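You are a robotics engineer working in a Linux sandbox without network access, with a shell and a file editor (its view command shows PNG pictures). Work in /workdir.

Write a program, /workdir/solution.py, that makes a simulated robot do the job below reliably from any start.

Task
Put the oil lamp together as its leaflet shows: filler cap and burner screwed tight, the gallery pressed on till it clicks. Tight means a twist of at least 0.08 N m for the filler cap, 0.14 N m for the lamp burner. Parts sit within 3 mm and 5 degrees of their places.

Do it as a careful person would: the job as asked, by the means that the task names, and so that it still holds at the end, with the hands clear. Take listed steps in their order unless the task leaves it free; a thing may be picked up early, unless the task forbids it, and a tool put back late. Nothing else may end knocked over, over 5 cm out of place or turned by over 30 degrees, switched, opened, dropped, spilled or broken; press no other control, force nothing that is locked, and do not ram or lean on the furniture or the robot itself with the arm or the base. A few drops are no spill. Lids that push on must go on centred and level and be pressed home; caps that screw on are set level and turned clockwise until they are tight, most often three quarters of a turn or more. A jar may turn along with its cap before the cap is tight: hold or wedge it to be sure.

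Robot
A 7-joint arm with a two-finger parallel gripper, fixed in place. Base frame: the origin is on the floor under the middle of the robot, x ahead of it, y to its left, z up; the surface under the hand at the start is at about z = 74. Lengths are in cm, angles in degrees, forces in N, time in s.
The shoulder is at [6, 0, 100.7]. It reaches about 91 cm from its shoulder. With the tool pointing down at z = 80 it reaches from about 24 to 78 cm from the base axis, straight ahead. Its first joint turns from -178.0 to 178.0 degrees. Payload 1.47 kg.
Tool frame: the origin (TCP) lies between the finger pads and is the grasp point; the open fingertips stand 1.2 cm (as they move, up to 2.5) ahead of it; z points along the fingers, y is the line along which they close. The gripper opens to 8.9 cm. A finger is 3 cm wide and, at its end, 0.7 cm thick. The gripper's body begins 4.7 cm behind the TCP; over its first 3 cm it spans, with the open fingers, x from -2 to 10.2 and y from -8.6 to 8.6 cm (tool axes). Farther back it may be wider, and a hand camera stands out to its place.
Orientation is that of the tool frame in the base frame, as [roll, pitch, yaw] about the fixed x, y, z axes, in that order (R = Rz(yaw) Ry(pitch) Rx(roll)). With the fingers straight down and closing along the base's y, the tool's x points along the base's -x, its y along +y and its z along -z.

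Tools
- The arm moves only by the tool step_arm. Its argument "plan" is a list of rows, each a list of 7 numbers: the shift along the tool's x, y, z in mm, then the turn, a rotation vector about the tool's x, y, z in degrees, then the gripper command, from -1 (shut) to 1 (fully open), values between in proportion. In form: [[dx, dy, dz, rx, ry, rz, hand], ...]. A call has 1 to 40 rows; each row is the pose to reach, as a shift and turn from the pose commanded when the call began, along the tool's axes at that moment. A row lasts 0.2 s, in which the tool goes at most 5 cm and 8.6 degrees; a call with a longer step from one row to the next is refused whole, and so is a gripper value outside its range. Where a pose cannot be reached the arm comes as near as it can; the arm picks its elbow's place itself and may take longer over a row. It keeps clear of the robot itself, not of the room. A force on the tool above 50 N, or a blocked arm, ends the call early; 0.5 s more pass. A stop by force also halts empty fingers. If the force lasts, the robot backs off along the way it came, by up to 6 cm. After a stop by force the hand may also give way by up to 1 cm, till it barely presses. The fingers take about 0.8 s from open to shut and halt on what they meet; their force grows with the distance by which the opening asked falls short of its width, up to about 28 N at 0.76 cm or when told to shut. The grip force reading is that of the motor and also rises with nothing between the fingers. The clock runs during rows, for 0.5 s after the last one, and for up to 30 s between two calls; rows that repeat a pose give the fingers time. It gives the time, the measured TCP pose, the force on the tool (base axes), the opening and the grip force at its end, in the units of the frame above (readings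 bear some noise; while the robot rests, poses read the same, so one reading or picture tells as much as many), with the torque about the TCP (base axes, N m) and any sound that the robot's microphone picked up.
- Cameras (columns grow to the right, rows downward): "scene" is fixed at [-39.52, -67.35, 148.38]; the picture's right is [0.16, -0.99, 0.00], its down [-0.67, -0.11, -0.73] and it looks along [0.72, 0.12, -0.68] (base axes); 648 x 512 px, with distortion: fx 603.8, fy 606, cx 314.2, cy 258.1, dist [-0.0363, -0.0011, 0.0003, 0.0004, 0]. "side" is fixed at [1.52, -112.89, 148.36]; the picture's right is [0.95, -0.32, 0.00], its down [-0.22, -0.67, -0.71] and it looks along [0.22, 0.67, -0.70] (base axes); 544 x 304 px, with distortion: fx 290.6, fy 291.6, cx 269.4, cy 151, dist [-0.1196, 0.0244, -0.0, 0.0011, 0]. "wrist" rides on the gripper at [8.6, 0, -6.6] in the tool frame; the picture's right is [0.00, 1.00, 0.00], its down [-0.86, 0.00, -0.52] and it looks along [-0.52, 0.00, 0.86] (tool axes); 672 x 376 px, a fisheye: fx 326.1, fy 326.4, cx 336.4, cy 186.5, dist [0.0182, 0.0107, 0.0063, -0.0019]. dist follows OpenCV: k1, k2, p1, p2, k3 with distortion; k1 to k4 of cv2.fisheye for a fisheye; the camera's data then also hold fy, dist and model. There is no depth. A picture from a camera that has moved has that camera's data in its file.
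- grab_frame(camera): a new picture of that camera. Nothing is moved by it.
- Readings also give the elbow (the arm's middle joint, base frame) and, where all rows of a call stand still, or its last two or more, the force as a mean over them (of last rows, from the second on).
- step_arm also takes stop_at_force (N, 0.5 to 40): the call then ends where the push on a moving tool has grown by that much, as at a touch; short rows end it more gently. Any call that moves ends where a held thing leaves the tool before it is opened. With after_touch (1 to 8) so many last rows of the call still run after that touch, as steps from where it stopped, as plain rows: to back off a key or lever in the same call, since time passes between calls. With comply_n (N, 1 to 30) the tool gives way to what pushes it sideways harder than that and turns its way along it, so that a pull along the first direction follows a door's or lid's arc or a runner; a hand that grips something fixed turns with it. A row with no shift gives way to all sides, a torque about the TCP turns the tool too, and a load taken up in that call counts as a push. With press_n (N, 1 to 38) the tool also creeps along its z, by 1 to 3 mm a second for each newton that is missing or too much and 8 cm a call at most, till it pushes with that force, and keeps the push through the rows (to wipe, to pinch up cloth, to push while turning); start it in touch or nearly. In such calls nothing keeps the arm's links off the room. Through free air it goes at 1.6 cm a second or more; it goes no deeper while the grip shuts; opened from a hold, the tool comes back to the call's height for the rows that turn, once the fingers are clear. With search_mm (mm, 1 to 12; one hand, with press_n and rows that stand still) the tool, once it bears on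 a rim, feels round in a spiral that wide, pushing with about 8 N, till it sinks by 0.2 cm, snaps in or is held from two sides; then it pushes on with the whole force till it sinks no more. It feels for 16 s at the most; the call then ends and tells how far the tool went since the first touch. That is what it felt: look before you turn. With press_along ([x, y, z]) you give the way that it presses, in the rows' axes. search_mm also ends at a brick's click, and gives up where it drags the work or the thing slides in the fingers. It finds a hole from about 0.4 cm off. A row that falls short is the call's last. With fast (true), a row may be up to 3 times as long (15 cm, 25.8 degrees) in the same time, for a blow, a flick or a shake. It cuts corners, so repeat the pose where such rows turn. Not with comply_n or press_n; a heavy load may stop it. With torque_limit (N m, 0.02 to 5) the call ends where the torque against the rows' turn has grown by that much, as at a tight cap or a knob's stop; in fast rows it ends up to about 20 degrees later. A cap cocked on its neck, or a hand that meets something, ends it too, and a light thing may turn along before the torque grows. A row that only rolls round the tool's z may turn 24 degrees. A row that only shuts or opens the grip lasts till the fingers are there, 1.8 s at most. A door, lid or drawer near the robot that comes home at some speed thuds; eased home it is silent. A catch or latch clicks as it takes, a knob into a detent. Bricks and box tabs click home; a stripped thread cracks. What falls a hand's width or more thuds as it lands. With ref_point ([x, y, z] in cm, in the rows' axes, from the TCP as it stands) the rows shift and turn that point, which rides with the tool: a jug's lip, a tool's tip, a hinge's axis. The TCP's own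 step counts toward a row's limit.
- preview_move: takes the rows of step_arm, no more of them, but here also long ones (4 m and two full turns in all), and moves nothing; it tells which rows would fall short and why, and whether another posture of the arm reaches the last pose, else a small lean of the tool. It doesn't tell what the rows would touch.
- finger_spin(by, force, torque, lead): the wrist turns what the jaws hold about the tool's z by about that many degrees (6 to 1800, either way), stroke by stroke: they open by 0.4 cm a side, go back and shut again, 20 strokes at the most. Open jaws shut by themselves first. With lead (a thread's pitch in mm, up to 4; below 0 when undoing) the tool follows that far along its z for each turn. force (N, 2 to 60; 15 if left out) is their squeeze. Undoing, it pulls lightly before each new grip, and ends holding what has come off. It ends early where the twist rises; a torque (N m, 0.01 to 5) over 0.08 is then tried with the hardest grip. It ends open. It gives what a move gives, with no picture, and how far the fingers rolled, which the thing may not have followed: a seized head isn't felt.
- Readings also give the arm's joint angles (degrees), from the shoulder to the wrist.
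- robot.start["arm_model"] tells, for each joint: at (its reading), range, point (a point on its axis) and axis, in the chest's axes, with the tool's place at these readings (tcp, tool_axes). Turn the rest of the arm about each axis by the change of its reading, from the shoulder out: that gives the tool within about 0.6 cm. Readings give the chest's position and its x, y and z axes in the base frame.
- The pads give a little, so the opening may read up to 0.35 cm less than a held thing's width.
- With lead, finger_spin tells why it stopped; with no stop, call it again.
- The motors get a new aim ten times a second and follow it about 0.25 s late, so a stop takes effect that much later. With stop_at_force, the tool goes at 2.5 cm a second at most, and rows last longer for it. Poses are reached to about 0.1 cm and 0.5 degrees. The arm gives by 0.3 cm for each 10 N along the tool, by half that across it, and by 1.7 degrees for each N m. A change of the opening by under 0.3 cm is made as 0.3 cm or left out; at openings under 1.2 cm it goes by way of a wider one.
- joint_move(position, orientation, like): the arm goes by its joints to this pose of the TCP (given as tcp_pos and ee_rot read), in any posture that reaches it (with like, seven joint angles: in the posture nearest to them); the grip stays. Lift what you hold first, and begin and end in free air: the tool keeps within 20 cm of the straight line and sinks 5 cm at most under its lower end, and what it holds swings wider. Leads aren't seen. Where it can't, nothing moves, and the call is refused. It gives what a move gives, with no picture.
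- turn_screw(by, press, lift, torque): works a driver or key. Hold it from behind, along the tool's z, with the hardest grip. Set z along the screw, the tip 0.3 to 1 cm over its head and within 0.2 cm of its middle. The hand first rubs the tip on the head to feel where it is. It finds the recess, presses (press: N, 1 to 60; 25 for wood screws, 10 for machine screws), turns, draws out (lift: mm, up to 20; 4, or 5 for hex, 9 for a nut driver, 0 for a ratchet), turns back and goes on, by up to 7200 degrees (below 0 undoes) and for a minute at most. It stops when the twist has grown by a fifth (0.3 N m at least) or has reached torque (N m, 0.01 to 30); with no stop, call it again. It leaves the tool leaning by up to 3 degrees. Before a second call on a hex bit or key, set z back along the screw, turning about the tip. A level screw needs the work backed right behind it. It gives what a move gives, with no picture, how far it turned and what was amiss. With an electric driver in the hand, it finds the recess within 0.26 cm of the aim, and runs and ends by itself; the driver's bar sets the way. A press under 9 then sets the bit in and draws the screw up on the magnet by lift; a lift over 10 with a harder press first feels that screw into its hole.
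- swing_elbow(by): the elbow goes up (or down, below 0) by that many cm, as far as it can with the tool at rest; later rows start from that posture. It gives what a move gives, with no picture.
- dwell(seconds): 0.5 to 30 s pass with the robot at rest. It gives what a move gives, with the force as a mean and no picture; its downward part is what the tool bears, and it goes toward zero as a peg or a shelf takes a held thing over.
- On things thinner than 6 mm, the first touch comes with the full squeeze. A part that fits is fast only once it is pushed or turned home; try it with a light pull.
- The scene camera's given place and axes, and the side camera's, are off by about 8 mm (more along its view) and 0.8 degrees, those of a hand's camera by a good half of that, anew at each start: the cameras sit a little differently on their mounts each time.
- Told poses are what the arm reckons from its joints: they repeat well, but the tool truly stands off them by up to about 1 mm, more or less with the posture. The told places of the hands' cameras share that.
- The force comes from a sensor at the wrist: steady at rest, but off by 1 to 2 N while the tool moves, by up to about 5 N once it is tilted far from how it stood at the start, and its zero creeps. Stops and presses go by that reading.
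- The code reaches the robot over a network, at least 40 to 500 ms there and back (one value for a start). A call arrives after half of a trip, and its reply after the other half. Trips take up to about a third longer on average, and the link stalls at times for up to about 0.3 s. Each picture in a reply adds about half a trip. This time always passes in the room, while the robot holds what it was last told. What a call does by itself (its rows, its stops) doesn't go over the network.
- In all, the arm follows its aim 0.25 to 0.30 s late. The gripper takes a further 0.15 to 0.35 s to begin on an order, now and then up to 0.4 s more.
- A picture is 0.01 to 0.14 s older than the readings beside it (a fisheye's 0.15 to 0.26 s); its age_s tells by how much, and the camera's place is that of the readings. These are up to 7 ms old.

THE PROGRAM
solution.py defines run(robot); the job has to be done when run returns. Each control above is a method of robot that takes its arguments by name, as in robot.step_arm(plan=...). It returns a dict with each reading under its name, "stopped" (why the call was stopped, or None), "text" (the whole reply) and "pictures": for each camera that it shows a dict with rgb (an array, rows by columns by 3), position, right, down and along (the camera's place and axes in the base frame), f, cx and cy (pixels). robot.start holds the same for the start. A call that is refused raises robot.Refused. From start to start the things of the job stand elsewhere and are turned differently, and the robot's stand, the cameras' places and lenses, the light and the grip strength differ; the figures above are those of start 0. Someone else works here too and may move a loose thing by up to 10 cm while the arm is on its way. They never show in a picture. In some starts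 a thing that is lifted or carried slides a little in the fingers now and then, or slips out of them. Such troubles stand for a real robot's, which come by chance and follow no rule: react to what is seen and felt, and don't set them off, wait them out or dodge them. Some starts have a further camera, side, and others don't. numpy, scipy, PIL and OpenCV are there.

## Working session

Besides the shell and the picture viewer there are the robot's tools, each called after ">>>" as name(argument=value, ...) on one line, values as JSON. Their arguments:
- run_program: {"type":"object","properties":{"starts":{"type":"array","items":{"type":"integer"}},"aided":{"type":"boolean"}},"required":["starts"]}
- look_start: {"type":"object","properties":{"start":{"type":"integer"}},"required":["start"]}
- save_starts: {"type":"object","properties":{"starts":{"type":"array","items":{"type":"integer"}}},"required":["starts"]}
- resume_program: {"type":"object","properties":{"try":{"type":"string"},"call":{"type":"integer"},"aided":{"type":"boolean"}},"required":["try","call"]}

Start 0 reads:
clock: 0.0
tcp_pos: [19.59, -47.74, 108.25]
ee_rot: [180.0, 0.0, -180.0]
force: [0.0, 0.0, 0.0]
moment: [0.0, 0.0, 0.0]
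gripper_width: 8.88
grip_force: 0.1
joint angles: [-72.8, 3.6, -1.4, 93.8, 0.1, 82.6, 105.8]
elbow: [7.99, -6.81, 129.59]
chest position: [0.01, -0.0, 100.69]
chest axes: [[1.0, 0.0, 0.0], [0.0, 1.0, 0.0], [0.0, 0.0, 1.0]]
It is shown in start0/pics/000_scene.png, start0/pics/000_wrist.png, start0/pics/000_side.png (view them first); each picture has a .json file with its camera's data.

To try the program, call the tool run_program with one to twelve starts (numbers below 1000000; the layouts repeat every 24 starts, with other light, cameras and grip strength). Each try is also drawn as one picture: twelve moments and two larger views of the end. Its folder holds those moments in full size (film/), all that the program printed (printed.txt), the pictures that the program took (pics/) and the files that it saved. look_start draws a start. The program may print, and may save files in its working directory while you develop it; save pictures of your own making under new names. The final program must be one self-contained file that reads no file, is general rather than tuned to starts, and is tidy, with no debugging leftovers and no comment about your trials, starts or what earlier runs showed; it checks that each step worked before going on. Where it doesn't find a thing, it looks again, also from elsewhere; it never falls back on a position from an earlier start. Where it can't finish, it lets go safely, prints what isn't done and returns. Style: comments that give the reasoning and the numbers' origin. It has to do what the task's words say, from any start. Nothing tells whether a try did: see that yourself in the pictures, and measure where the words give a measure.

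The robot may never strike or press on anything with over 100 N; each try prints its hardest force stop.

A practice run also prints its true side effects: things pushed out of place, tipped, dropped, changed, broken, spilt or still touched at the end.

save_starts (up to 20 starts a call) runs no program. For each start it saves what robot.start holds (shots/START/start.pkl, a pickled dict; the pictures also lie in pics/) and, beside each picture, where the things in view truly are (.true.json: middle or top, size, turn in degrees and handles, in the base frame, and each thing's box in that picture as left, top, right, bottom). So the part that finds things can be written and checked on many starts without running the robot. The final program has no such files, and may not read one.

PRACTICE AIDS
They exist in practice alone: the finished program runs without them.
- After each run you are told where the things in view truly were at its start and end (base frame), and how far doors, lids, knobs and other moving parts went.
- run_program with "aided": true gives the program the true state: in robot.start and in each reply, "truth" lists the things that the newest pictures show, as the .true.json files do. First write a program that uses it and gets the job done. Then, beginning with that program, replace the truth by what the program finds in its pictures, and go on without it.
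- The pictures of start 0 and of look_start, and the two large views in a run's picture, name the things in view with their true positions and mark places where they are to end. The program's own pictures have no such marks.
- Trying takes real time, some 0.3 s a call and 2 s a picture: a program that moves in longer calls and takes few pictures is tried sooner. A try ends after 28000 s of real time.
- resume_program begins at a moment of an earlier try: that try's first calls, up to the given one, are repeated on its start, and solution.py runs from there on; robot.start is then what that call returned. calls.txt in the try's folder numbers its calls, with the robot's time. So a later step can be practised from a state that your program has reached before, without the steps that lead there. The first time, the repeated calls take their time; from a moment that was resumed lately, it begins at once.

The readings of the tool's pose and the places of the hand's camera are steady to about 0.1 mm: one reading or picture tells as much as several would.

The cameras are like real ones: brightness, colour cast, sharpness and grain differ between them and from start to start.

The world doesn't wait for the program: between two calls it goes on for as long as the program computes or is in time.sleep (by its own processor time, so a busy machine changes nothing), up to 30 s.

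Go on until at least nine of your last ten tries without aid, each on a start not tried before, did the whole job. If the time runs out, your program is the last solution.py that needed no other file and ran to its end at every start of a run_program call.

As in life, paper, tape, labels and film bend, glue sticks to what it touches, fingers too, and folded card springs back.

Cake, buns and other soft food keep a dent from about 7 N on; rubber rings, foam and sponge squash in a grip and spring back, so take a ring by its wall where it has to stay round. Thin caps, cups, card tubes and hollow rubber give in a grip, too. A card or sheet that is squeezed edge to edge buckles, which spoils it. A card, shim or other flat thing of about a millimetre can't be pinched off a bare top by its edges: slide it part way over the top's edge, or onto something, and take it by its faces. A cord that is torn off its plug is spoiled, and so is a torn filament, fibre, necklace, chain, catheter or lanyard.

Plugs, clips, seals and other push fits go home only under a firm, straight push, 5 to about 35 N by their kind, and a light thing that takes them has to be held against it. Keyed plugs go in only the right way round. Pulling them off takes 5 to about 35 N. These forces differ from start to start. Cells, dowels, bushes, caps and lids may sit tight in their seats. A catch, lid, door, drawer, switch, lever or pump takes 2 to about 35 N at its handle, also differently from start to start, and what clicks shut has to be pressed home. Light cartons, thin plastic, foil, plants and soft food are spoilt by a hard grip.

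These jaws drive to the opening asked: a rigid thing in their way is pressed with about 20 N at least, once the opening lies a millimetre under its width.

```bash
cd /workdir && ls -laR . | head -50 && cat start0/pics/*.json; nproc; free -g; python3 -c "import cv2, numpy, scipy; print(cv2.__version__, numpy.__version__, scipy.__version__)"; pip list 2>/dev/null
```

```text
.:
total 16
drwxr-xr-x  4 agent agent 4096 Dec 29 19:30 .
drwxr-xr-x 22 root  root  4096 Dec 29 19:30 ..
drwxr-xr-x  2 agent agent 4096 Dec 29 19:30 pics
drwxr-xr-x  3 agent agent 4096 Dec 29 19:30 start0

./pics:
total 8
drwxr-xr-x 2 agent agent 4096 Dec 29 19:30 .
drwxr-xr-x 4 agent agent 4096 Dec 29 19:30 ..

./start0:
total 12
drwxr-xr-x 3 agent agent 4096 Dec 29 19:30 .
drwxr-xr-x 4 agent agent 4096 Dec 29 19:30 ..
drwxr-xr-x 2 agent agent 4096 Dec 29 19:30 pics

./start0/pics:
total 1204
drwxr-xr-x 2 agent agent   4096 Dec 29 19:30 .
drwxr-xr-x 3 agent agent   4096 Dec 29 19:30 ..
-rw-r--r-- 1 agent agent    275 Jan  1  1970 000_scene.json
-rw-r--r-- 1 agent agent 505006 Jan  1  1970 000_scene.png
-rw-r--r-- 1 agent agent    273 Jan  1  1970 000_side.json
-rw-r--r-- 1 agent agent 300501 Jan  1  1970 000_side.png
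-rw-r--r-- 1 agent agent    272 Jan  1  1970 000_wrist.json
-rw-r--r-- 1 agent agent 397895 Jan  1  1970 000_wrist.png
{"position": [-39.52, -67.35, 148.38], "right": [0.1637, -0.9865, 0.0], "down": [-0.6709, -0.1113, -0.7332], "along": [0.7233, 0.12, -0.6801], "f": 603.8, "cx": 314.2, "cy": 258.1, "fy": 606.0, "dist": [-0.0363, -0.0011, 0.0003, 0.0004, 0], "model": "radial", "age_s": 0.054}{"position": [1.52, -112.89, 148.36], "right": [0.9487, -0.3163, 0.0], "down": [-0.2229, -0.6685, -0.7095], "along": [0.2244, 0.6731, -0.7047], "f": 290.6, "cx": 269.4, "cy": 151.0, "fy": 291.6, "dist": [-0.1196, 0.0244, -0.0, 0.0011, 0], "model": "radial", "age_s": 0.057}{"position": [10.92, -47.76, 114.88], "right": [0.0006, 1.0, -0.0003], "down": [0.8562, -0.0004, 0.5166], "along": [0.5166, -0.0007, -0.8562], "f": 326.1, "cx": 336.4, "cy": 186.5, "fy": 326.4, "dist": [0.0182, 0.0107, 0.0063, -0.0019], "model": "fisheye", "age_s": 0.178}2
               total        used        free      shared  buff/cache   available
Mem:               3           0           3           0           0           3
Swap:              0           0           0
4.12.0 2.3.5 1.16.1
```

View /workdir/start0/pics/000_scene.png

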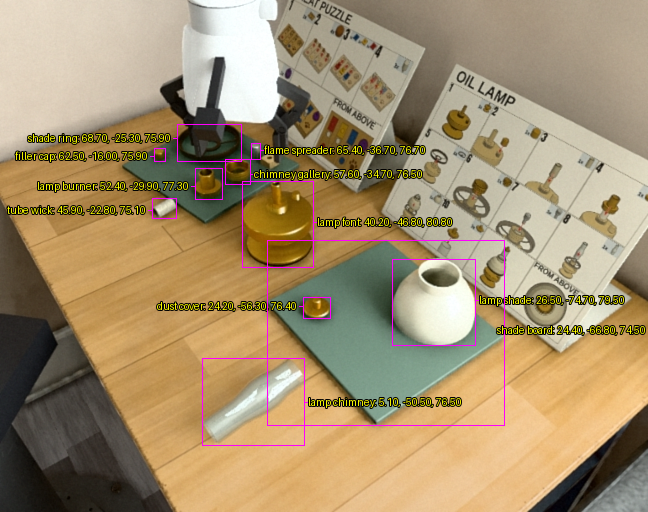

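View /workdir/start0/pics/000_wrist.png

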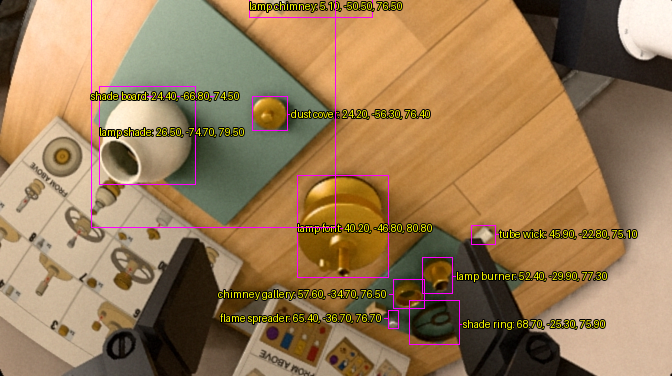

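View /workdir/start0/pics/000_side.png

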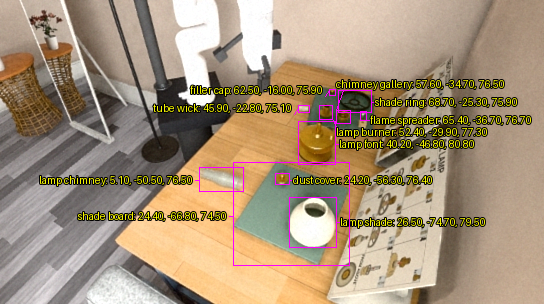

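>>> save_starts(starts=[0,1,2,3,4,5,6,7,8,9,10,11])

```text
shots/0: start.pkl, pics/000_scene.true.json, pics/000_wrist.true.json, pics/000_side.true.json
shots/1: start.pkl, pics/000_scene.true.json, pics/000_wrist.true.json, pics/000_side.true.json
shots/2: start.pkl, pics/000_scene.true.json, pics/000_wrist.true.json, pics/000_side.true.json
shots/3: start.pkl, pics/000_scene.true.json, pics/000_wrist.true.json, pics/000_side.true.json
shots/4: start.pkl, pics/000_scene.true.json, pics/000_wrist.true.json, pics/000_side.true.json
shots/5: start.pkl, pics/000_scene.true.json, pics/000_wrist.true.json, pics/000_side.true.json
shots/6: start.pkl, pics/000_scene.true.json, pics/000_wrist.true.json, pics/000_side.true.json
shots/7: start.pkl, pics/000_scene.true.json, pics/000_wrist.true.json, pics/000_side.true.json
shots/8: start.pkl, pics/000_scene.true.json, pics/000_wrist.true.json, pics/000_side.true.json
shots/9: start.pkl, pics/000_scene.true.json, pics/000_wrist.true.json, pics/000_side.true.json
shots/10: start.pkl, pics/000_scene.true.json, pics/000_wrist.true.json, pics/000_side.true.json
shots/11: start.pkl, pics/000_scene.true.json, pics/000_wrist.true.json, pics/000_side.true.json
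```

```bash
cd /workdir && ls -R shots/0 shots/1; cat shots/0/pics/000_scene.true.json; echo; python3 -c "
import pickle
d=pickle.load(open('shots/0/start.pkl','rb'))
for k,v in d.items():
    if k=='pictures':
        for c,p in v.items(): print(c,{a:(b if a!='rgb' else b.shape) for a,b in p.items()})
    else: print(k,v)
"
```

```text
shots/0:
pics
start.pkl

shots/0/pics:
000_scene.json
000_scene.png
000_scene.true.json
000_side.json
000_side.png
000_side.true.json
000_wrist.json
000_wrist.png
000_wrist.true.json

shots/1:
pics
start.pkl

shots/1/pics:
000_scene.json
000_scene.png
000_scene.true.json
000_side.json
000_side.png
000_side.true.json
000_wrist.json
000_wrist.png
000_wrist.true.json
{"time_s": 0.0, "things": [{"name": "lamp font", "centre": [40.2, -46.8, 80.8], "size": [12.4, 12.4, 13.6], "yaw": -34.0, "tilt": 0, "foot_top_z": [74.0, 87.6], "box": [242, 181, 313, 267]}, {"name": "tube wick", "centre": [45.9, -22.8, 75.1], "size": [2.3, 2.3, 4.0], "yaw": -125.0, "tilt": 90, "foot_top_z": [73.5, 76.8], "box": [152, 198, 176, 218]}, {"name": "shade ring", "centre": [68.7, -25.3, 75.9], "size": [13.8, 13.8, 2.0], "yaw": -124.0, "tilt": 0, "foot_top_z": [74.9, 76.9], "box": [177, 124, 241, 161]}, {"name": "flame spreader", "centre": [65.4, -36.7, 76.7], "size": [1.9, 1.9, 3.4], "yaw": -100.0, "tilt": 0, "foot_top_z": [75.0, 78.4], "box": [251, 143, 260, 159]}, {"name": "lamp chimney", "centre": [5.1, -50.5, 76.5], "size": [5.2, 5.2, 14.5], "yaw": 70.0, "tilt": 95, "foot_top_z": [72.8, 80.3], "box": [202, 358, 304, 445]}, {"name": "lamp shade", "centre": [26.5, -74.7, 79.5], "size": [13.0, 13.0, 9.0], "yaw": -84.0, "tilt": 0, "foot_top_z": [75.0, 84.0], "box": [392, 259, 475, 345]}, {"name": "dust cover", "centre": [24.2, -56.3, 76.4], "size": [4.4, 4.4, 2.8],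 "yaw": -75.0, "tilt": 0, "foot_top_z": [75.0, 77.8], "box": [303, 297, 330, 318]}, {"name": "filler cap", "centre": [62.5, -16.0, 75.9], "size": [2.2, 2.2, 1.8], "yaw": 90.0, "tilt": 0, "foot_top_z": [75.0, 76.8], "box": [154, 148, 165, 161]}, {"name": "lamp burner", "centre": [52.4, -29.9, 77.3], "size": [5.2, 5.2, 4.7], "yaw": 43.0, "tilt": 0, "foot_top_z": [75.0, 79.7], "box": [195, 168, 222, 199]}, {"name": "chimney gallery", "centre": [57.6, -34.7, 76.5], "size": [5.1, 5.1, 3.0], "yaw": -124.0, "tilt": 0, "foot_top_z": [75.0, 78.0], "box": [225, 159, 250, 184]}, {"name": "shade board", "centre": [24.4, -66.8, 74.5], "size": [28.0, 26.0, 1.0], "yaw": -135.0, "tilt": 0, "foot_top_z": [74.0, 75.0], "box": [267, 240, 504, 425]}]}
stopped None
text clock: 0.0
tcp_pos: [19.59, -47.74, 108.25]
ee_rot: [180.0, 0.0, -180.0]
force: [0.0, 0.0, 0.0]
moment: [0.0, 0.0, 0.0]
gripper_width: 8.88
grip_force: 0.1
joint angles: [-72.8, 3.6, -1.4, 93.8, 0.1, 82.6, 105.8]
elbow: [7.99, -6.81, 129.59]
chest position: [0.01, -0.0, 100.69]
chest axes: [[1.0, 0.0, 0.0], [0.0, 1.0, 0.0], [0.0, 0.0, 1.0]]
clock 0.0
tcp_pos [19.59, -47.74, 108.25]
ee_rot [180.0, 0.0, -180.0]
force [0.0, 0.0, 0.0]
moment [0.0, 0.0, 0.0]
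gripper_width 8.88
grip_force 0.1
joint angles [-72.8, 3.6, -1.4, 93.8, 0.1, 82.6, 105.8]
elbow [7.99, -6.81, 129.59]
chest position [0.01, -0.0, 100.69]
chest axes [[1.0, 0.0, 0.0], [0.0, 1.0, 0.0], [0.0, 0.0, 1.0]]
scene {'position': array([-39.52, -67.35, 148.38]), 'right': array([ 0.1637, -0.9865,  0.    ]), 'down': array([-0.6709, -0.1113, -0.7332]), 'along': array([ 0.7233,  0.12  , -0.6801]), 'f': 603.8, 'cx': 314.2, 'cy': 258.1, 'fy': 606.0, 'dist': array([-0.0363, -0.0011,  0.0003,  0.0004,  0.    ]), 'model': 'radial', 'age_s': 0.054, 'rgb': (512, 648, 3)}
wrist {'position': array([ 10.92, -47.76, 114.88]), 'right': array([ 6.e-04,  1.e+00, -3.e-04]), 'down': array([ 8.562e-01, -4.000e-04,  5.166e-01]), 'along': array([ 5.166e-01, -7.000e-04, -8.562e-01]), 'f': 326.1, 'cx': 336.4, 'cy': 186.5, 'fy': 326.4, 'dist': array([ 0.0182,  0.0107,  0.0063, -0.0019]), 'model': 'fisheye', 'age_s': 0.178, 'rgb': (376, 672, 3)}
side {'position': array([   1.52, -112.89,  148.36]), 'right': array([ 0.9487, -0.3163,  0.    ]), 'down': array([-0.2229, -0.6685, -0.7095]), 'along': array([ 0.2244,  0.6731, -0.7047]), 'f': 290.6, 'cx': 269.4, 'cy': 151.0, 'fy': 291.6, 'dist': array([-0.1196,  0.0244, -0.    ,  0.0011,  0.    ]), 'model': 'radial', 'age_s': 0.057, 'rgb': (304, 544, 3)}
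arm_model {'at': [-72.79, 3.59, -1.38, 93.79, 0.08, 82.61, 105.82], 'range': [[-175.0, 175.0], [-116.0, 118.0], [-175.0, 175.0], [-3.0, 181.0], [-175.0, 175.0], [-95.0, 178.0], [-175.0, 175.0]], 'point': [[6.0, 0.0, 0.0], [6.0, 0.0, 0.0], [6.54, -1.75, 29.24], [7.97, -6.79, 28.91], [17.52, -40.43, 32.2], [17.52, -40.43, 32.2], [19.59, -47.74, 22.5]], 'axis': [[0.0, 0.0, 1.0], [0.9552, 0.2959, 0.0], [0.0185, -0.0598, 0.998], [0.962, 0.2729, -0.0015], [0.2705, -0.9541, -0.1284], [0.9621, 0.2728, -0.0001], [-0.0001, -0.0002, -1.0]], 'slides': [False, False, False, False, False, False, False], 'tcp': [19.59, -47.74, 7.52], 'tool_axes': [[-1.0, -0.0001, 0.0001], [-0.0001, 1.0, -0.0002], [-0.0001, -0.0002, -1.0]]}
```

>>> save_starts(starts=[12,13,14,15,16,17,18,19,20,21,22,23])

```text
shots/12: start.pkl, pics/000_scene.true.json, pics/000_wrist.true.json, pics/000_side.true.json
shots/13: start.pkl, pics/000_scene.true.json, pics/000_wrist.true.json, pics/000_side.true.json
shots/14: start.pkl, pics/000_scene.true.json, pics/000_wrist.true.json, pics/000_side.true.json
shots/15: start.pkl, pics/000_scene.true.json, pics/000_wrist.true.json, pics/000_side.true.json
shots/16: start.pkl, pics/000_scene.true.json, pics/000_wrist.true.json, pics/000_side.true.json
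shots/17: start.pkl, pics/000_scene.true.json, pics/000_wrist.true.json, pics/000_side.true.json
shots/18: start.pkl, pics/000_scene.true.json, pics/000_wrist.true.json, pics/000_side.true.json
shots/19: start.pkl, pics/000_scene.true.json, pics/000_wrist.true.json, pics/000_side.true.json
shots/20: start.pkl, pics/000_scene.true.json, pics/000_wrist.true.json, pics/000_side.true.json
shots/21: start.pkl, pics/000_scene.true.json, pics/000_wrist.true.json, pics/000_side.true.json
shots/22: start.pkl, pics/000_scene.true.json, pics/000_wrist.true.json, pics/000_side.true.json
shots/23: start.pkl, pics/000_scene.true.json, pics/000_wrist.true.json, pics/000_side.true.json
```

```bash
cd /workdir && mkdir -p v tools && cat > tools/mont.py <<'E'
import sys, cv2, numpy as np
def mont(files, cols, scale, out, labels=None):
    ims=[cv2.imread(f) if isinstance(f,str) else f for f in files]
    ims=[cv2.resize(i,None,fx=scale,fy=scale,interpolation=cv2.INTER_CUBIC if scale>1 else cv2.INTER_AREA) for i in ims]
    h=max(i.shape[0] for i in ims); w=max(i.shape[1] for i in ims)
    rows=(len(ims)+cols-1)//cols
    M=np.zeros((rows*h,cols*w,3),np.uint8)
    for k,i in enumerate(ims):
        r,c=divmod(k,cols); M[r*h:r*h+i.shape[0],c*w:c*w+i.shape[1]]=i
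        if labels: cv2.putText(M,str(labels[k]),(c*w+4,r*h+16),0,0.55,(0,0,255),2)
    cv2.imwrite(out,M)
if __name__=='__main__':
    out,cols,scale=sys.argv[1],int(sys.argv[2]),float(sys.argv[3])
    mont(sys.argv[4:],cols,scale,out,[f.split('/')[-1][:12] for f in sys.argv[4:]])
E
python3 -c "
import sys; sys.path.insert(0,'tools')
from mont import mont
for k in range(4):
    r=range(k*6,k*6+6)
    mont([f'shots/{i}/pics/000_scene.png' for i in r],3,1,f'v/scene{k}.png',list(r))
import cv2
im=cv2.imread('shots/0/pics/000_scene.png')[50:360,370:648]
cv2.imwrite('v/leaf0.png',cv2.resize(im,None,fx=4,fy=4,interpolation=cv2.INTER_CUBIC))
"
python3 - <<'E'
import json,pickle
for i in range(24):
    d=pickle.load(open(f'/workdir/shots/{i}/start.pkl','rb'))
    T={}
    for c in ['scene','wrist','side']:
        for t in json.load(open(f'/workdir/shots/{i}/pics/000_{c}.true.json'))['things']: T[t['name']]=t
    print(i,d['tcp_pos'],d['ee_rot'],d['chest position'],d['arm_model']['point'][0],d['scene']['position'],d['side']['position'])
    for n in sorted(T): 
        t=T[n];print('    ',n,t['centre'],t['size'],t['yaw'],t['tilt'],t['foot_top_z'], {k:v for k,v in t.items() if k not in('name','centre','size','yaw','tilt','foot_top_z','box')})
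E
```

```text
Traceback (most recent call last):
  File "<stdin>", line 7, in <module>
KeyError: 'scene'
```

View /workdir/v/leaf0.png

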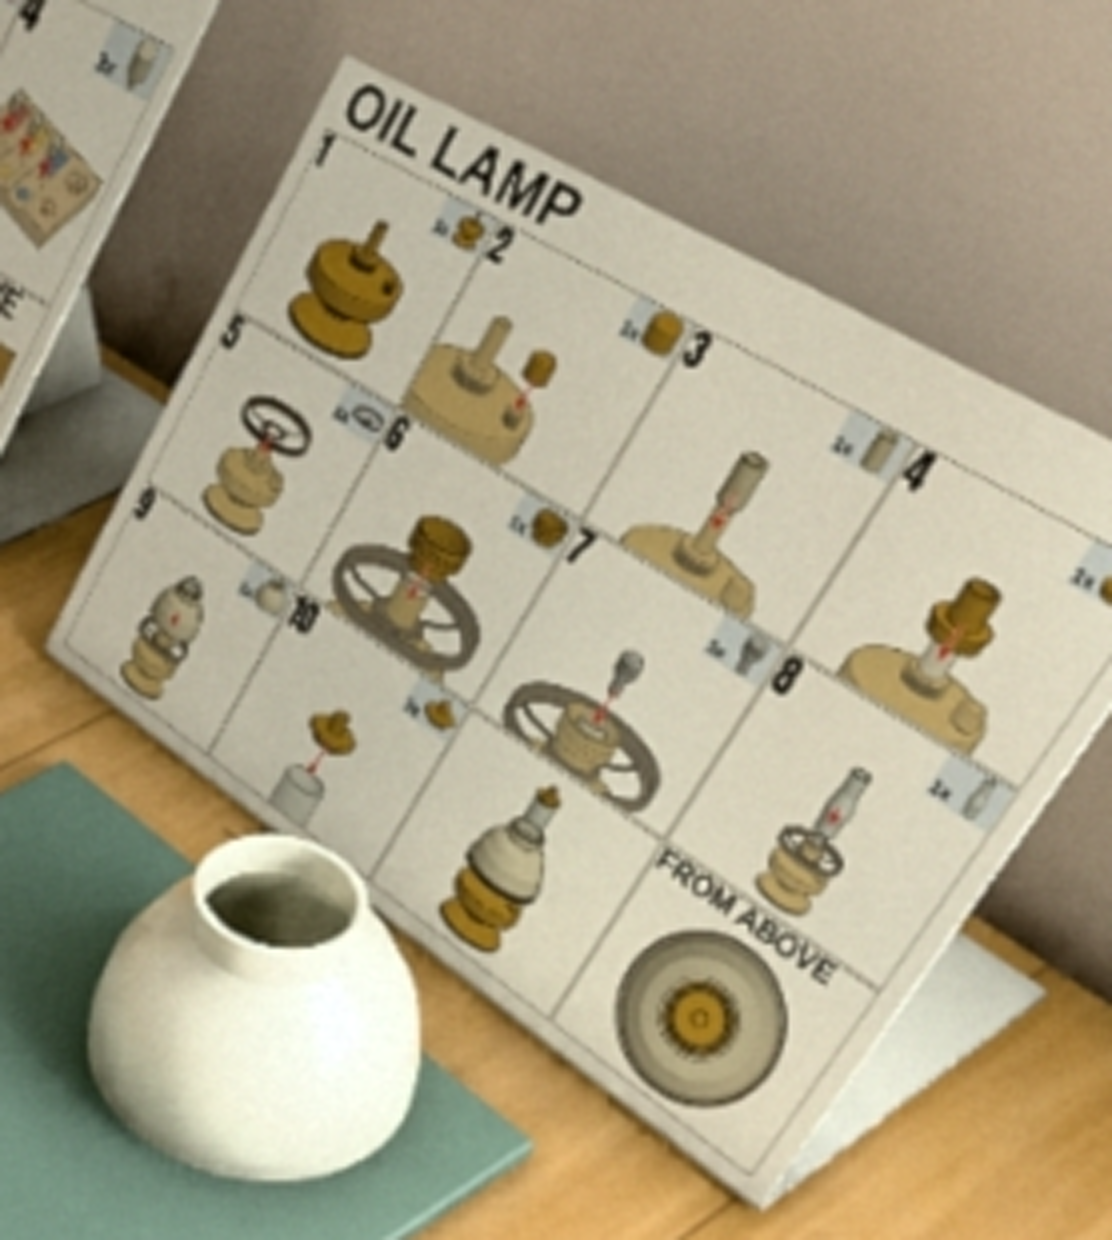

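View /workdir/v/scene0.png

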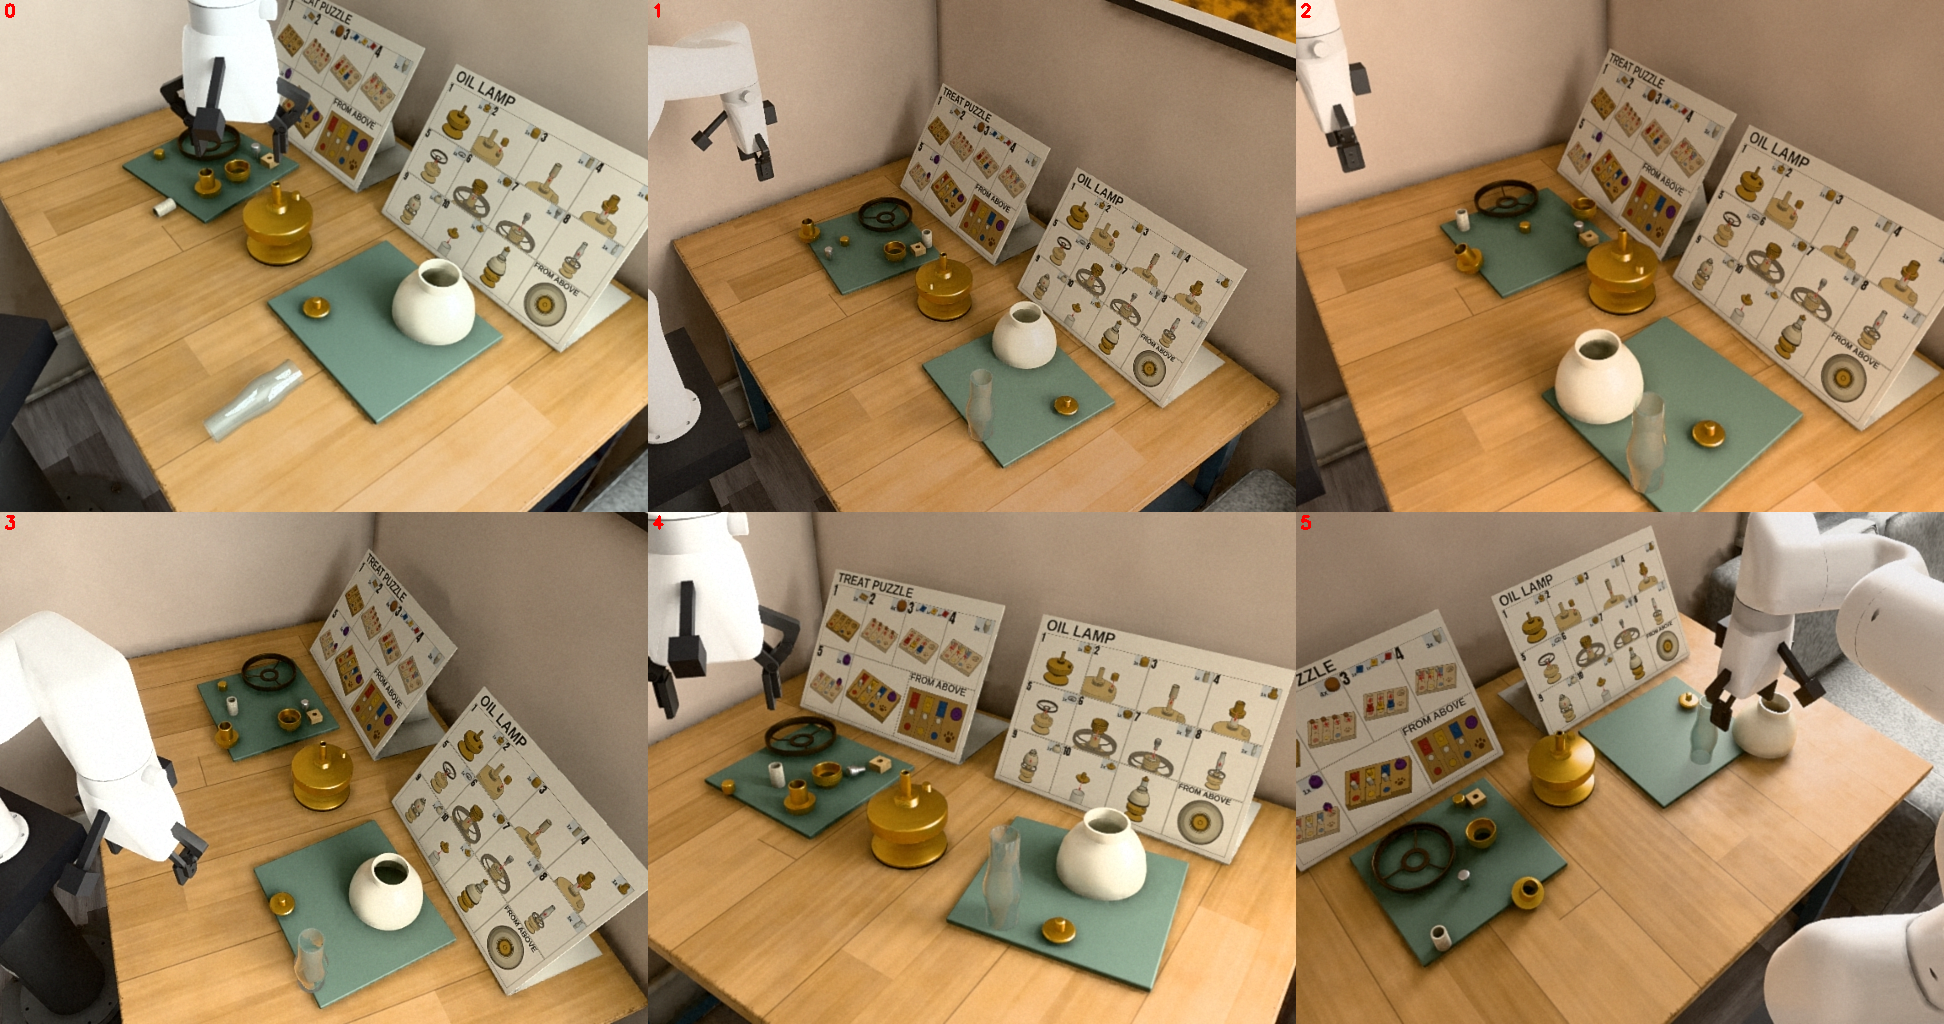

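```bash
cd /workdir && python3 - <<'E'
import json,pickle
names=['lamp font','filler cap','tube wick','lamp burner','shade ring','chimney gallery','flame spreader','lamp chimney','lamp shade','dust cover']
allT={}
for i in range(24):
    d=pickle.load(open(f'/workdir/shots/{i}/start.pkl','rb'))
    T={}
    for c in ['scene','wrist','side']:
        for t in json.load(open(f'/workdir/shots/{i}/pics/000_{c}.true.json'))['things']: T[t['name']]=t
    allT[i]=T
    print(i,d['tcp_pos'],d['ee_rot'],d['chest position'],d['pictures']['scene']['position'],d['pictures']['side']['position'])
for n in names+['shade board']:
    print(n, set(tuple(allT[i][n]['size']) for i in range(24) if n in allT[i]))
    print('  ', ' | '.join(f"{i}:{t['centre'][0]:.0f},{t['centre'][1]:.0f},{t['centre'][2]} t{t['tilt']}" for i in range(24) if (t:=allT[i].get(n))))
print(set(n for i in allT for n in allT[i]))
E
```

```text
0 [19.59, -47.74, 108.25] [180.0, 0.0, -180.0] [0.01, -0.0, 100.69] [-39.52 -67.35 148.38] [   1.52 -112.89  148.36]
1 [39.79, 23.64, 104.93] [-180.0, 0.0, 180.0] [0.02, -0.0, 100.71] [  5.99 -98.13 174.38] [  86.07 -104.77  174.32]
2 [34.79, 15.68, 103.71] [-179.9, 0.0, -180.0] [-0.02, 0.0, 100.71] [ 24.48 -76.85 144.89] [   0.62 -136.32  183.85]
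3 [1.97, -49.21, 107.36] [180.0, 0.0, 180.0] [-0.01, 0.01, 100.7] [-22.25 -81.23 164.19] [ -83.57 -123.14  191.02]
4 [19.14, -31.76, 111.53] [179.9, 0.1, -179.9] [0.01, -0.01, 100.71] [-44.51 -45.17 140.86] [ -98.59 -102.87  176.78]
5 [42.03, -19.33, 103.81] [-179.9, 0.1, -179.8] [-0.0, 0.01, 100.71] [  6.31  37.46 161.61] [  55.26 -137.89  208.96]
6 [39.93, -22.94, 106.1] [-180.0, 0.0, 180.0] [0.0, 0.01, 100.71] [  8.26 -86.59 144.12] [ -27.91 -140.27  181.99]
7 [28.25, -34.47, 105.48] [180.0, 0.0, 180.0] [-0.01, 0.01, 100.7] [-28.49 -84.67 164.38] [-98.9  -70.45 208.54]
8 [37.81, 19.04, 107.47] [180.0, 0.0, -180.0] [-0.02, -0.0, 100.7] [ 95.53 -32.25 142.35] [  80.29 -108.54  179.97]
9 [44.28, 20.88, 110.43] [180.0, 0.0, 180.0] [-0.0, 0.01, 100.7] [ 42.11 -82.22 162.12] [  -9.74 -113.16  219.72]
10 [46.99, 6.85, 102.89] [180.0, 0.0, -180.0] [0.01, -0.0, 100.69] [ 39.15 -70.58 159.73] [ -21.42 -106.71  204.74]
11 [47.46, 23.8, 108.79] [180.0, 0.0, 180.0] [0.01, 0.0, 100.69] [ 44.33 -86.82 141.42] [ -20.   -133.75  177.21]
12 [35.01, -20.87, 110.52] [-180.0, 0.0, -180.0] [-0.02, 0.0, 100.72] [  4.84 -87.04 150.49] [  16.3  -161.09  192.71]
13 [4.3, -47.43, 108.47] [-180.0, 0.0, 180.0] [0.01, 0.0, 100.71] [ -11.09 -120.42  197.73] [ 10.38 -39.01 189.12]
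14 [45.78, -20.96, 108.17] [-179.9, 0.1, -179.9] [0.0, 0.0, 100.7] [ 44.14 -88.14 156.26] [ -12.26 -128.43  204.26]
15 [-2.26, -40.62, 109.86] [180.0, 0.0, -179.9] [0.01, -0.02, 100.69] [-46.15 -71.89 141.04] [-86.65 -85.56 209.15]
16 [44.77, -11.59, 103.36] [180.0, 0.0, 180.0] [0.0, 0.01, 100.68] [-80.06 -46.94 161.04] [-100.08 -105.4   180.99]
17 [37.36, -24.7, 112.32] [180.0, 0.0, -180.0] [-0.01, 0.01, 100.71] [   3.09 -100.98  165.22] [ 72.73 -64.36 166.37]
18 [26.48, -38.84, 103.94] [180.0, 0.0, -179.9] [-0.0, 0.02, 100.72] [-29.55 -87.47 155.98] [-98.08 -72.98 203.49]
19 [36.74, 13.55, 110.16] [-179.9, 0.0, 179.9] [0.01, -0.01, 100.71] [ 18.8  -82.73 156.09] [  -1.39 -122.55  218.45]
20 [37.15, 8.33, 107.61] [-180.0, 0.0, -180.0] [-0.01, 0.01, 100.72] [ 18.73 -75.85 146.47] [  -1.73 -115.69  210.59]
21 [34.31, -40.52, 109.24] [179.8, 0.2, 179.8] [0.0, -0.0, 100.7] [-45.8  -71.78 151.64] [-103.77  -91.18  195.08]
22 [37.59, 10.93, 112.94] [-180.0, 0.0, -180.0] [0.0, 0.0, 100.69] [ 21.05 -47.2  172.33] [  28.13 -108.83  167.11]
23 [39.65, -19.57, 103.96] [180.0, 0.0, 179.9] [-0.01, -0.01, 100.71] [  23.3  -121.6   159.83] [ -38.09 -127.61  179.71]
lamp font {(12.4, 12.4, 13.6)}
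   0:40,-47,80.8 t0 | 1:66,-5,80.8 t0 | 2:71,-5,80.8 t0 | 3:45,-52,80.8 t0 | 4:40,-51,80.8 t0 | 5:68,-5,80.8 t0 | 6:66,-19,80.8 t0 | 7:33,-51,80.8 t0 | 8:56,43,80.8 t0 | 9:69,-15,80.8 t0 | 10:67,-2,80.8 t0 | 11:71,-4,80.8 t0 | 12:68,-22,80.8 t0 | 13:34,-56,80.8 t0 | 14:68,-15,80.8 t0 | 15:43,-57,80.8 t0 | 16:45,-49,80.8 t0 | 17:64,-6,80.8 t0 | 18:44,-60,80.8 t0 | 19:64,-15,80.8 t0 | 20:71,-5,80.8 t0 | 21:35,-54,80.8 t0 | 22:69,-4,80.8 t0 | 23:69,-16,80.8 t0
filler cap {(2.2, 2.2, 1.8)}
   0:62,-16,75.9 t0 | 1:58,26,75.9 t0 | 2:65,21,75.9 t0 | 3:63,-17,75.9 t0 | 4:59,-21,75.9 t0 | 5:76,13,75.9 t0 | 6:71,4,75.9 t0 | 7:50,-35,75.9 t0 | 8:25,62,75.9 t0 | 9:77,7,75.9 t0 | 10:54,33,75.9 t0 | 11:65,19,75.9 t0 | 12:62,17,75.9 t0 | 13:55,-28,75.9 t0 | 14:54,17,75.9 t0 | 15:60,-18,75.9 t0 | 16:55,-34,75.9 t0 | 17:51,36,75.1 t90 | 18:52,-16,74.9 t180 | 19:53,18,75.9 t0 | 20:58,26,75.9 t0 | 21:42,-28,74.9 t180 | 22:49,20,74.9 t180 | 23:64,11,75.9 t0
tube wick {(2.3, 2.3, 4.0)}
   0:46,-23,75.1 t90 | 1:73,14,77.0 t0 | 2:54,29,77.0 t0 | 3:57,-24,77.0 t0 | 4:59,-30,77.0 t0 | 5:54,29,77.0 t0 | 6:67,3,77.0 t0 | 7:49,-26,77.0 t0 | 8:19,61,77.0 t0 | 9:58,9,77.0 t0 | 10:77,12,77.0 t0 | 11:57,34,77.0 t0 | 12:53,12,77.0 t0 | 13:58,-23,77.0 t0 | 14:56,10,77.0 t0 | 15:47,-27,77.0 t0 | 16:63,-21,77.0 t0 | 17:53,22,77.0 t0 | 18:58,-23,77.0 t0 | 19:57,13,77.0 t0 | 20:59,20,77.0 t0 | 21:60,-44,77.0 t0 | 22:58,22,77.0 t0 | 23:50,3,75.2 t90
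lamp burner {(5.2, 5.2, 4.7)}
   0:52,-30,77.3 t0 | 1:52,34,77.3 t0 | 2:50,16,77.1 t24 | 3:48,-28,77.3 t0 | 4:52,-34,77.3 t0 | 5:52,14,77.1 t21 | 6:53,18,77.1 t22 | 7:42,-30,77.1 t24 | 8:30,50,77.3 t0 | 9:56,0,77.3 t0 | 10:53,14,77.3 t0 | 11:50,13,77.1 t25 | 12:53,3,77.3 t0 | 13:40,-32,77.1 t25 | 14:55,1,77.3 t0 | 15:44,-34,77.3 t0 | 16:54,-24,77.3 t0 | 17:54,13,77.3 t0 | 18:41,-30,77.1 t21 | 19:52,3,77.3 t0 | 20:52,12,77.1 t22 | 21:48,-35,77.3 t0 | 22:57,12,77.3 t0 | 23:73,12,77.3 t0
shade ring {(13.8, 13.8, 2.0)}
   0:69,-25,75.9 t0 | 1:71,30,75.9 t0 | 2:66,33,75.9 t0 | 3:72,-25,75.9 t0 | 4:74,-34,75.9 t0 | 5:71,25,75.9 t0 | 6:70,19,75.8 t11 | 7:67,-33,75.9 t0 | 8:35,65,75.9 t0 | 9:68,24,75.9 t13 | 10:69,26,75.9 t0 | 11:69,33,75.9 t0 | 12:73,15,75.9 t0 | 13:65,-37,75.9 t0 | 14:71,18,75.9 t0 | 15:64,-33,75.9 t0 | 16:73,-29,75.9 t0 | 17:70,24,75.9 t0 | 18:68,-33,75.9 t0 | 19:69,23,75.9 t0 | 20:72,27,75.9 t0 | 21:68,-32,75.9 t0 | 22:63,34,75.9 t11 | 23:64,24,75.9 t0
chimney gallery {(5.1, 5.1, 3.0)}
   0:58,-35,76.5 t0 | 1:65,14,76.5 t0 | 2:77,20,76.5 t0 | 3:59,-38,76.5 t0 | 4:58,-39,76.5 t0 | 5:67,14,76.5 t0 | 6:54,1,76.5 t0 | 7:52,-45,76.5 t0 | 8:40,54,76.5 t0 | 9:53,17,76.5 t0 | 10:56,23,76.5 t0 | 11:65,12,76.5 t0 | 12:66,-1,76.5 t0 | 13:50,-43,76.5 t0 | 14:65,2,76.5 t0 | 15:55,-43,76.5 t0 | 16:63,-37,76.5 t0 | 17:63,10,76.5 t0 | 18:51,-41,76.5 t0 | 19:64,1,76.5 t0 | 20:66,11,76.5 t0 | 21:51,-45,76.5 t0 | 22:66,11,76.5 t0 | 23:66,4,76.5 t0
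flame spreader {(1.9, 1.9, 3.4)}
   0:65,-37,76.7 t0 | 1:52,23,76.7 t0 | 2:73,13,76.7 t0 | 3:64,-39,76.7 t0 | 4:60,-44,75.8 t78 | 5:61,21,76.7 t0 | 6:73,-2,76.7 t0 | 7:55,-26,76.7 t0 | 8:45,58,76.7 t0 | 9:56,23,75.8 t74 | 10:58,32,76.7 t0 | 11:59,13,76.7 t0 | 12:57,14,76.7 t0 | 13:50,-30,76.7 t0 | 14:56,23,75.9 t90 | 15:54,-24,76.7 t0 | 16:45,-31,76.7 t0 | 17:70,12,76.7 t0 | 18:60,-48,76.7 t0 | 19:76,9,76.7 t0 | 20:72,13,76.7 t0 | 21:57,-40,76.7 t0 | 22:73,15,76.7 t0 | 23:56,8,76.7 t0
lamp chimney {(5.2, 5.2, 14.5)}
   0:5,-50,76.5 t95 | 1:51,-37,82.2 t0 | 2:53,-39,82.2 t0 | 3:8,-68,82.2 t0 | 4:20,-62,82.2 t0 | 5:55,-30,82.2 t0 | 6:54,-58,82.2 t0 | 7:2,-76,82.2 t0 | 8:73,8,82.2 t0 | 9:60,-53,82.2 t0 | 10:56,-38,82.2 t0 | 11:72,-34,82.2 t0 | 12:54,-58,82.2 t0 | 13:1,-76,82.2 t0 | 14:56,-40,82.2 t0 | 15:10,-76,82.2 t0 | 16:13,-69,82.2 t0 | 17:62,-43,82.2 t0 | 18:6,-67,82.2 t0 | 19:66,-35,82.2 t0 | 20:53,-29,82.2 t0 | 21:6,-71,82.2 t0 | 22:58,-41,82.2 t0 | 23:55,-53,82.2 t0
lamp shade {(13.0, 13.0, 9.0)}
   0:26,-75,79.5 t0 | 1:71,-26,79.5 t0 | 2:56,-22,79.5 t0 | 3:27,-73,79.5 t0 | 4:28,-78,79.5 t0 | 5:51,-44,79.1 t5 | 6:70,-52,79.5 t0 | 7:29,-73,79.5 t0 | 8:76,32,79.5 t0 | 9:70,-34,79.5 t0 | 10:58,-22,79.5 t0 | 11:69,-22,79.5 t0 | 12:67,-46,79.5 t0 | 13:24,-81,79.5 t0 | 14:71,-43,79.5 t0 | 15:28,-73,79.5 t0 | 16:28,-62,79.5 t0 | 17:72,-31,79.5 t0 | 18:18,-79,79.5 t0 | 19:68,-50,79.5 t0 | 20:69,-28,79.5 t0 | 21:26,-71,79.5 t0 | 22:72,-36,79.5 t0 | 23:72,-48,79.5 t0
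dust cover {(4.4, 4.4, 2.8)}
   0:24,-56,76.4 t0 | 1:67,-43,76.4 t0 | 2:64,-38,76.4 t0 | 3:18,-57,76.4 t0 | 4:16,-68,76.4 t0 | 5:68,-39,76.4 t0 | 6:54,-50,76.4 t0 | 7:12,-59,75.9 t29 | 8:62,18,76.4 t0 | 9:52,-40,76.4 t0 | 10:71,-36,76.4 t0 | 11:52,-28,75.9 t32 | 12:55,-47,76.4 t0 | 13:11,-64,76.4 t0 | 14:51,-50,75.9 t30 | 15:17,-57,76.4 t0 | 16:10,-63,76.4 t0 | 17:52,-37,76.4 t0 | 18:12,-62,76.4 t0 | 19:52,-42,76.4 t0 | 20:66,-41,76.4 t0 | 21:11,-64,76.4 t0 | 22:53,-28,76.4 t0 | 23:57,-35,76.4 t0
shade board {(28.0, 26.0, 1.0)}
   0:24,-67,74.5 t0 | 3:23,-68,74.5 t0 | 5:64,-30,74.5 t0 | 13:17,-74,74.5 t0 | 14:64,-40,74.5 t0 | 18:18,-72,74.5 t0
{'flame spreader', 'dust cover', 'shade board', 'filler cap', 'shade ring', 'lamp shade', 'lamp chimney', 'burner board', 'lamp burner', 'chimney gallery', 'lamp font', 'tube wick'}
```

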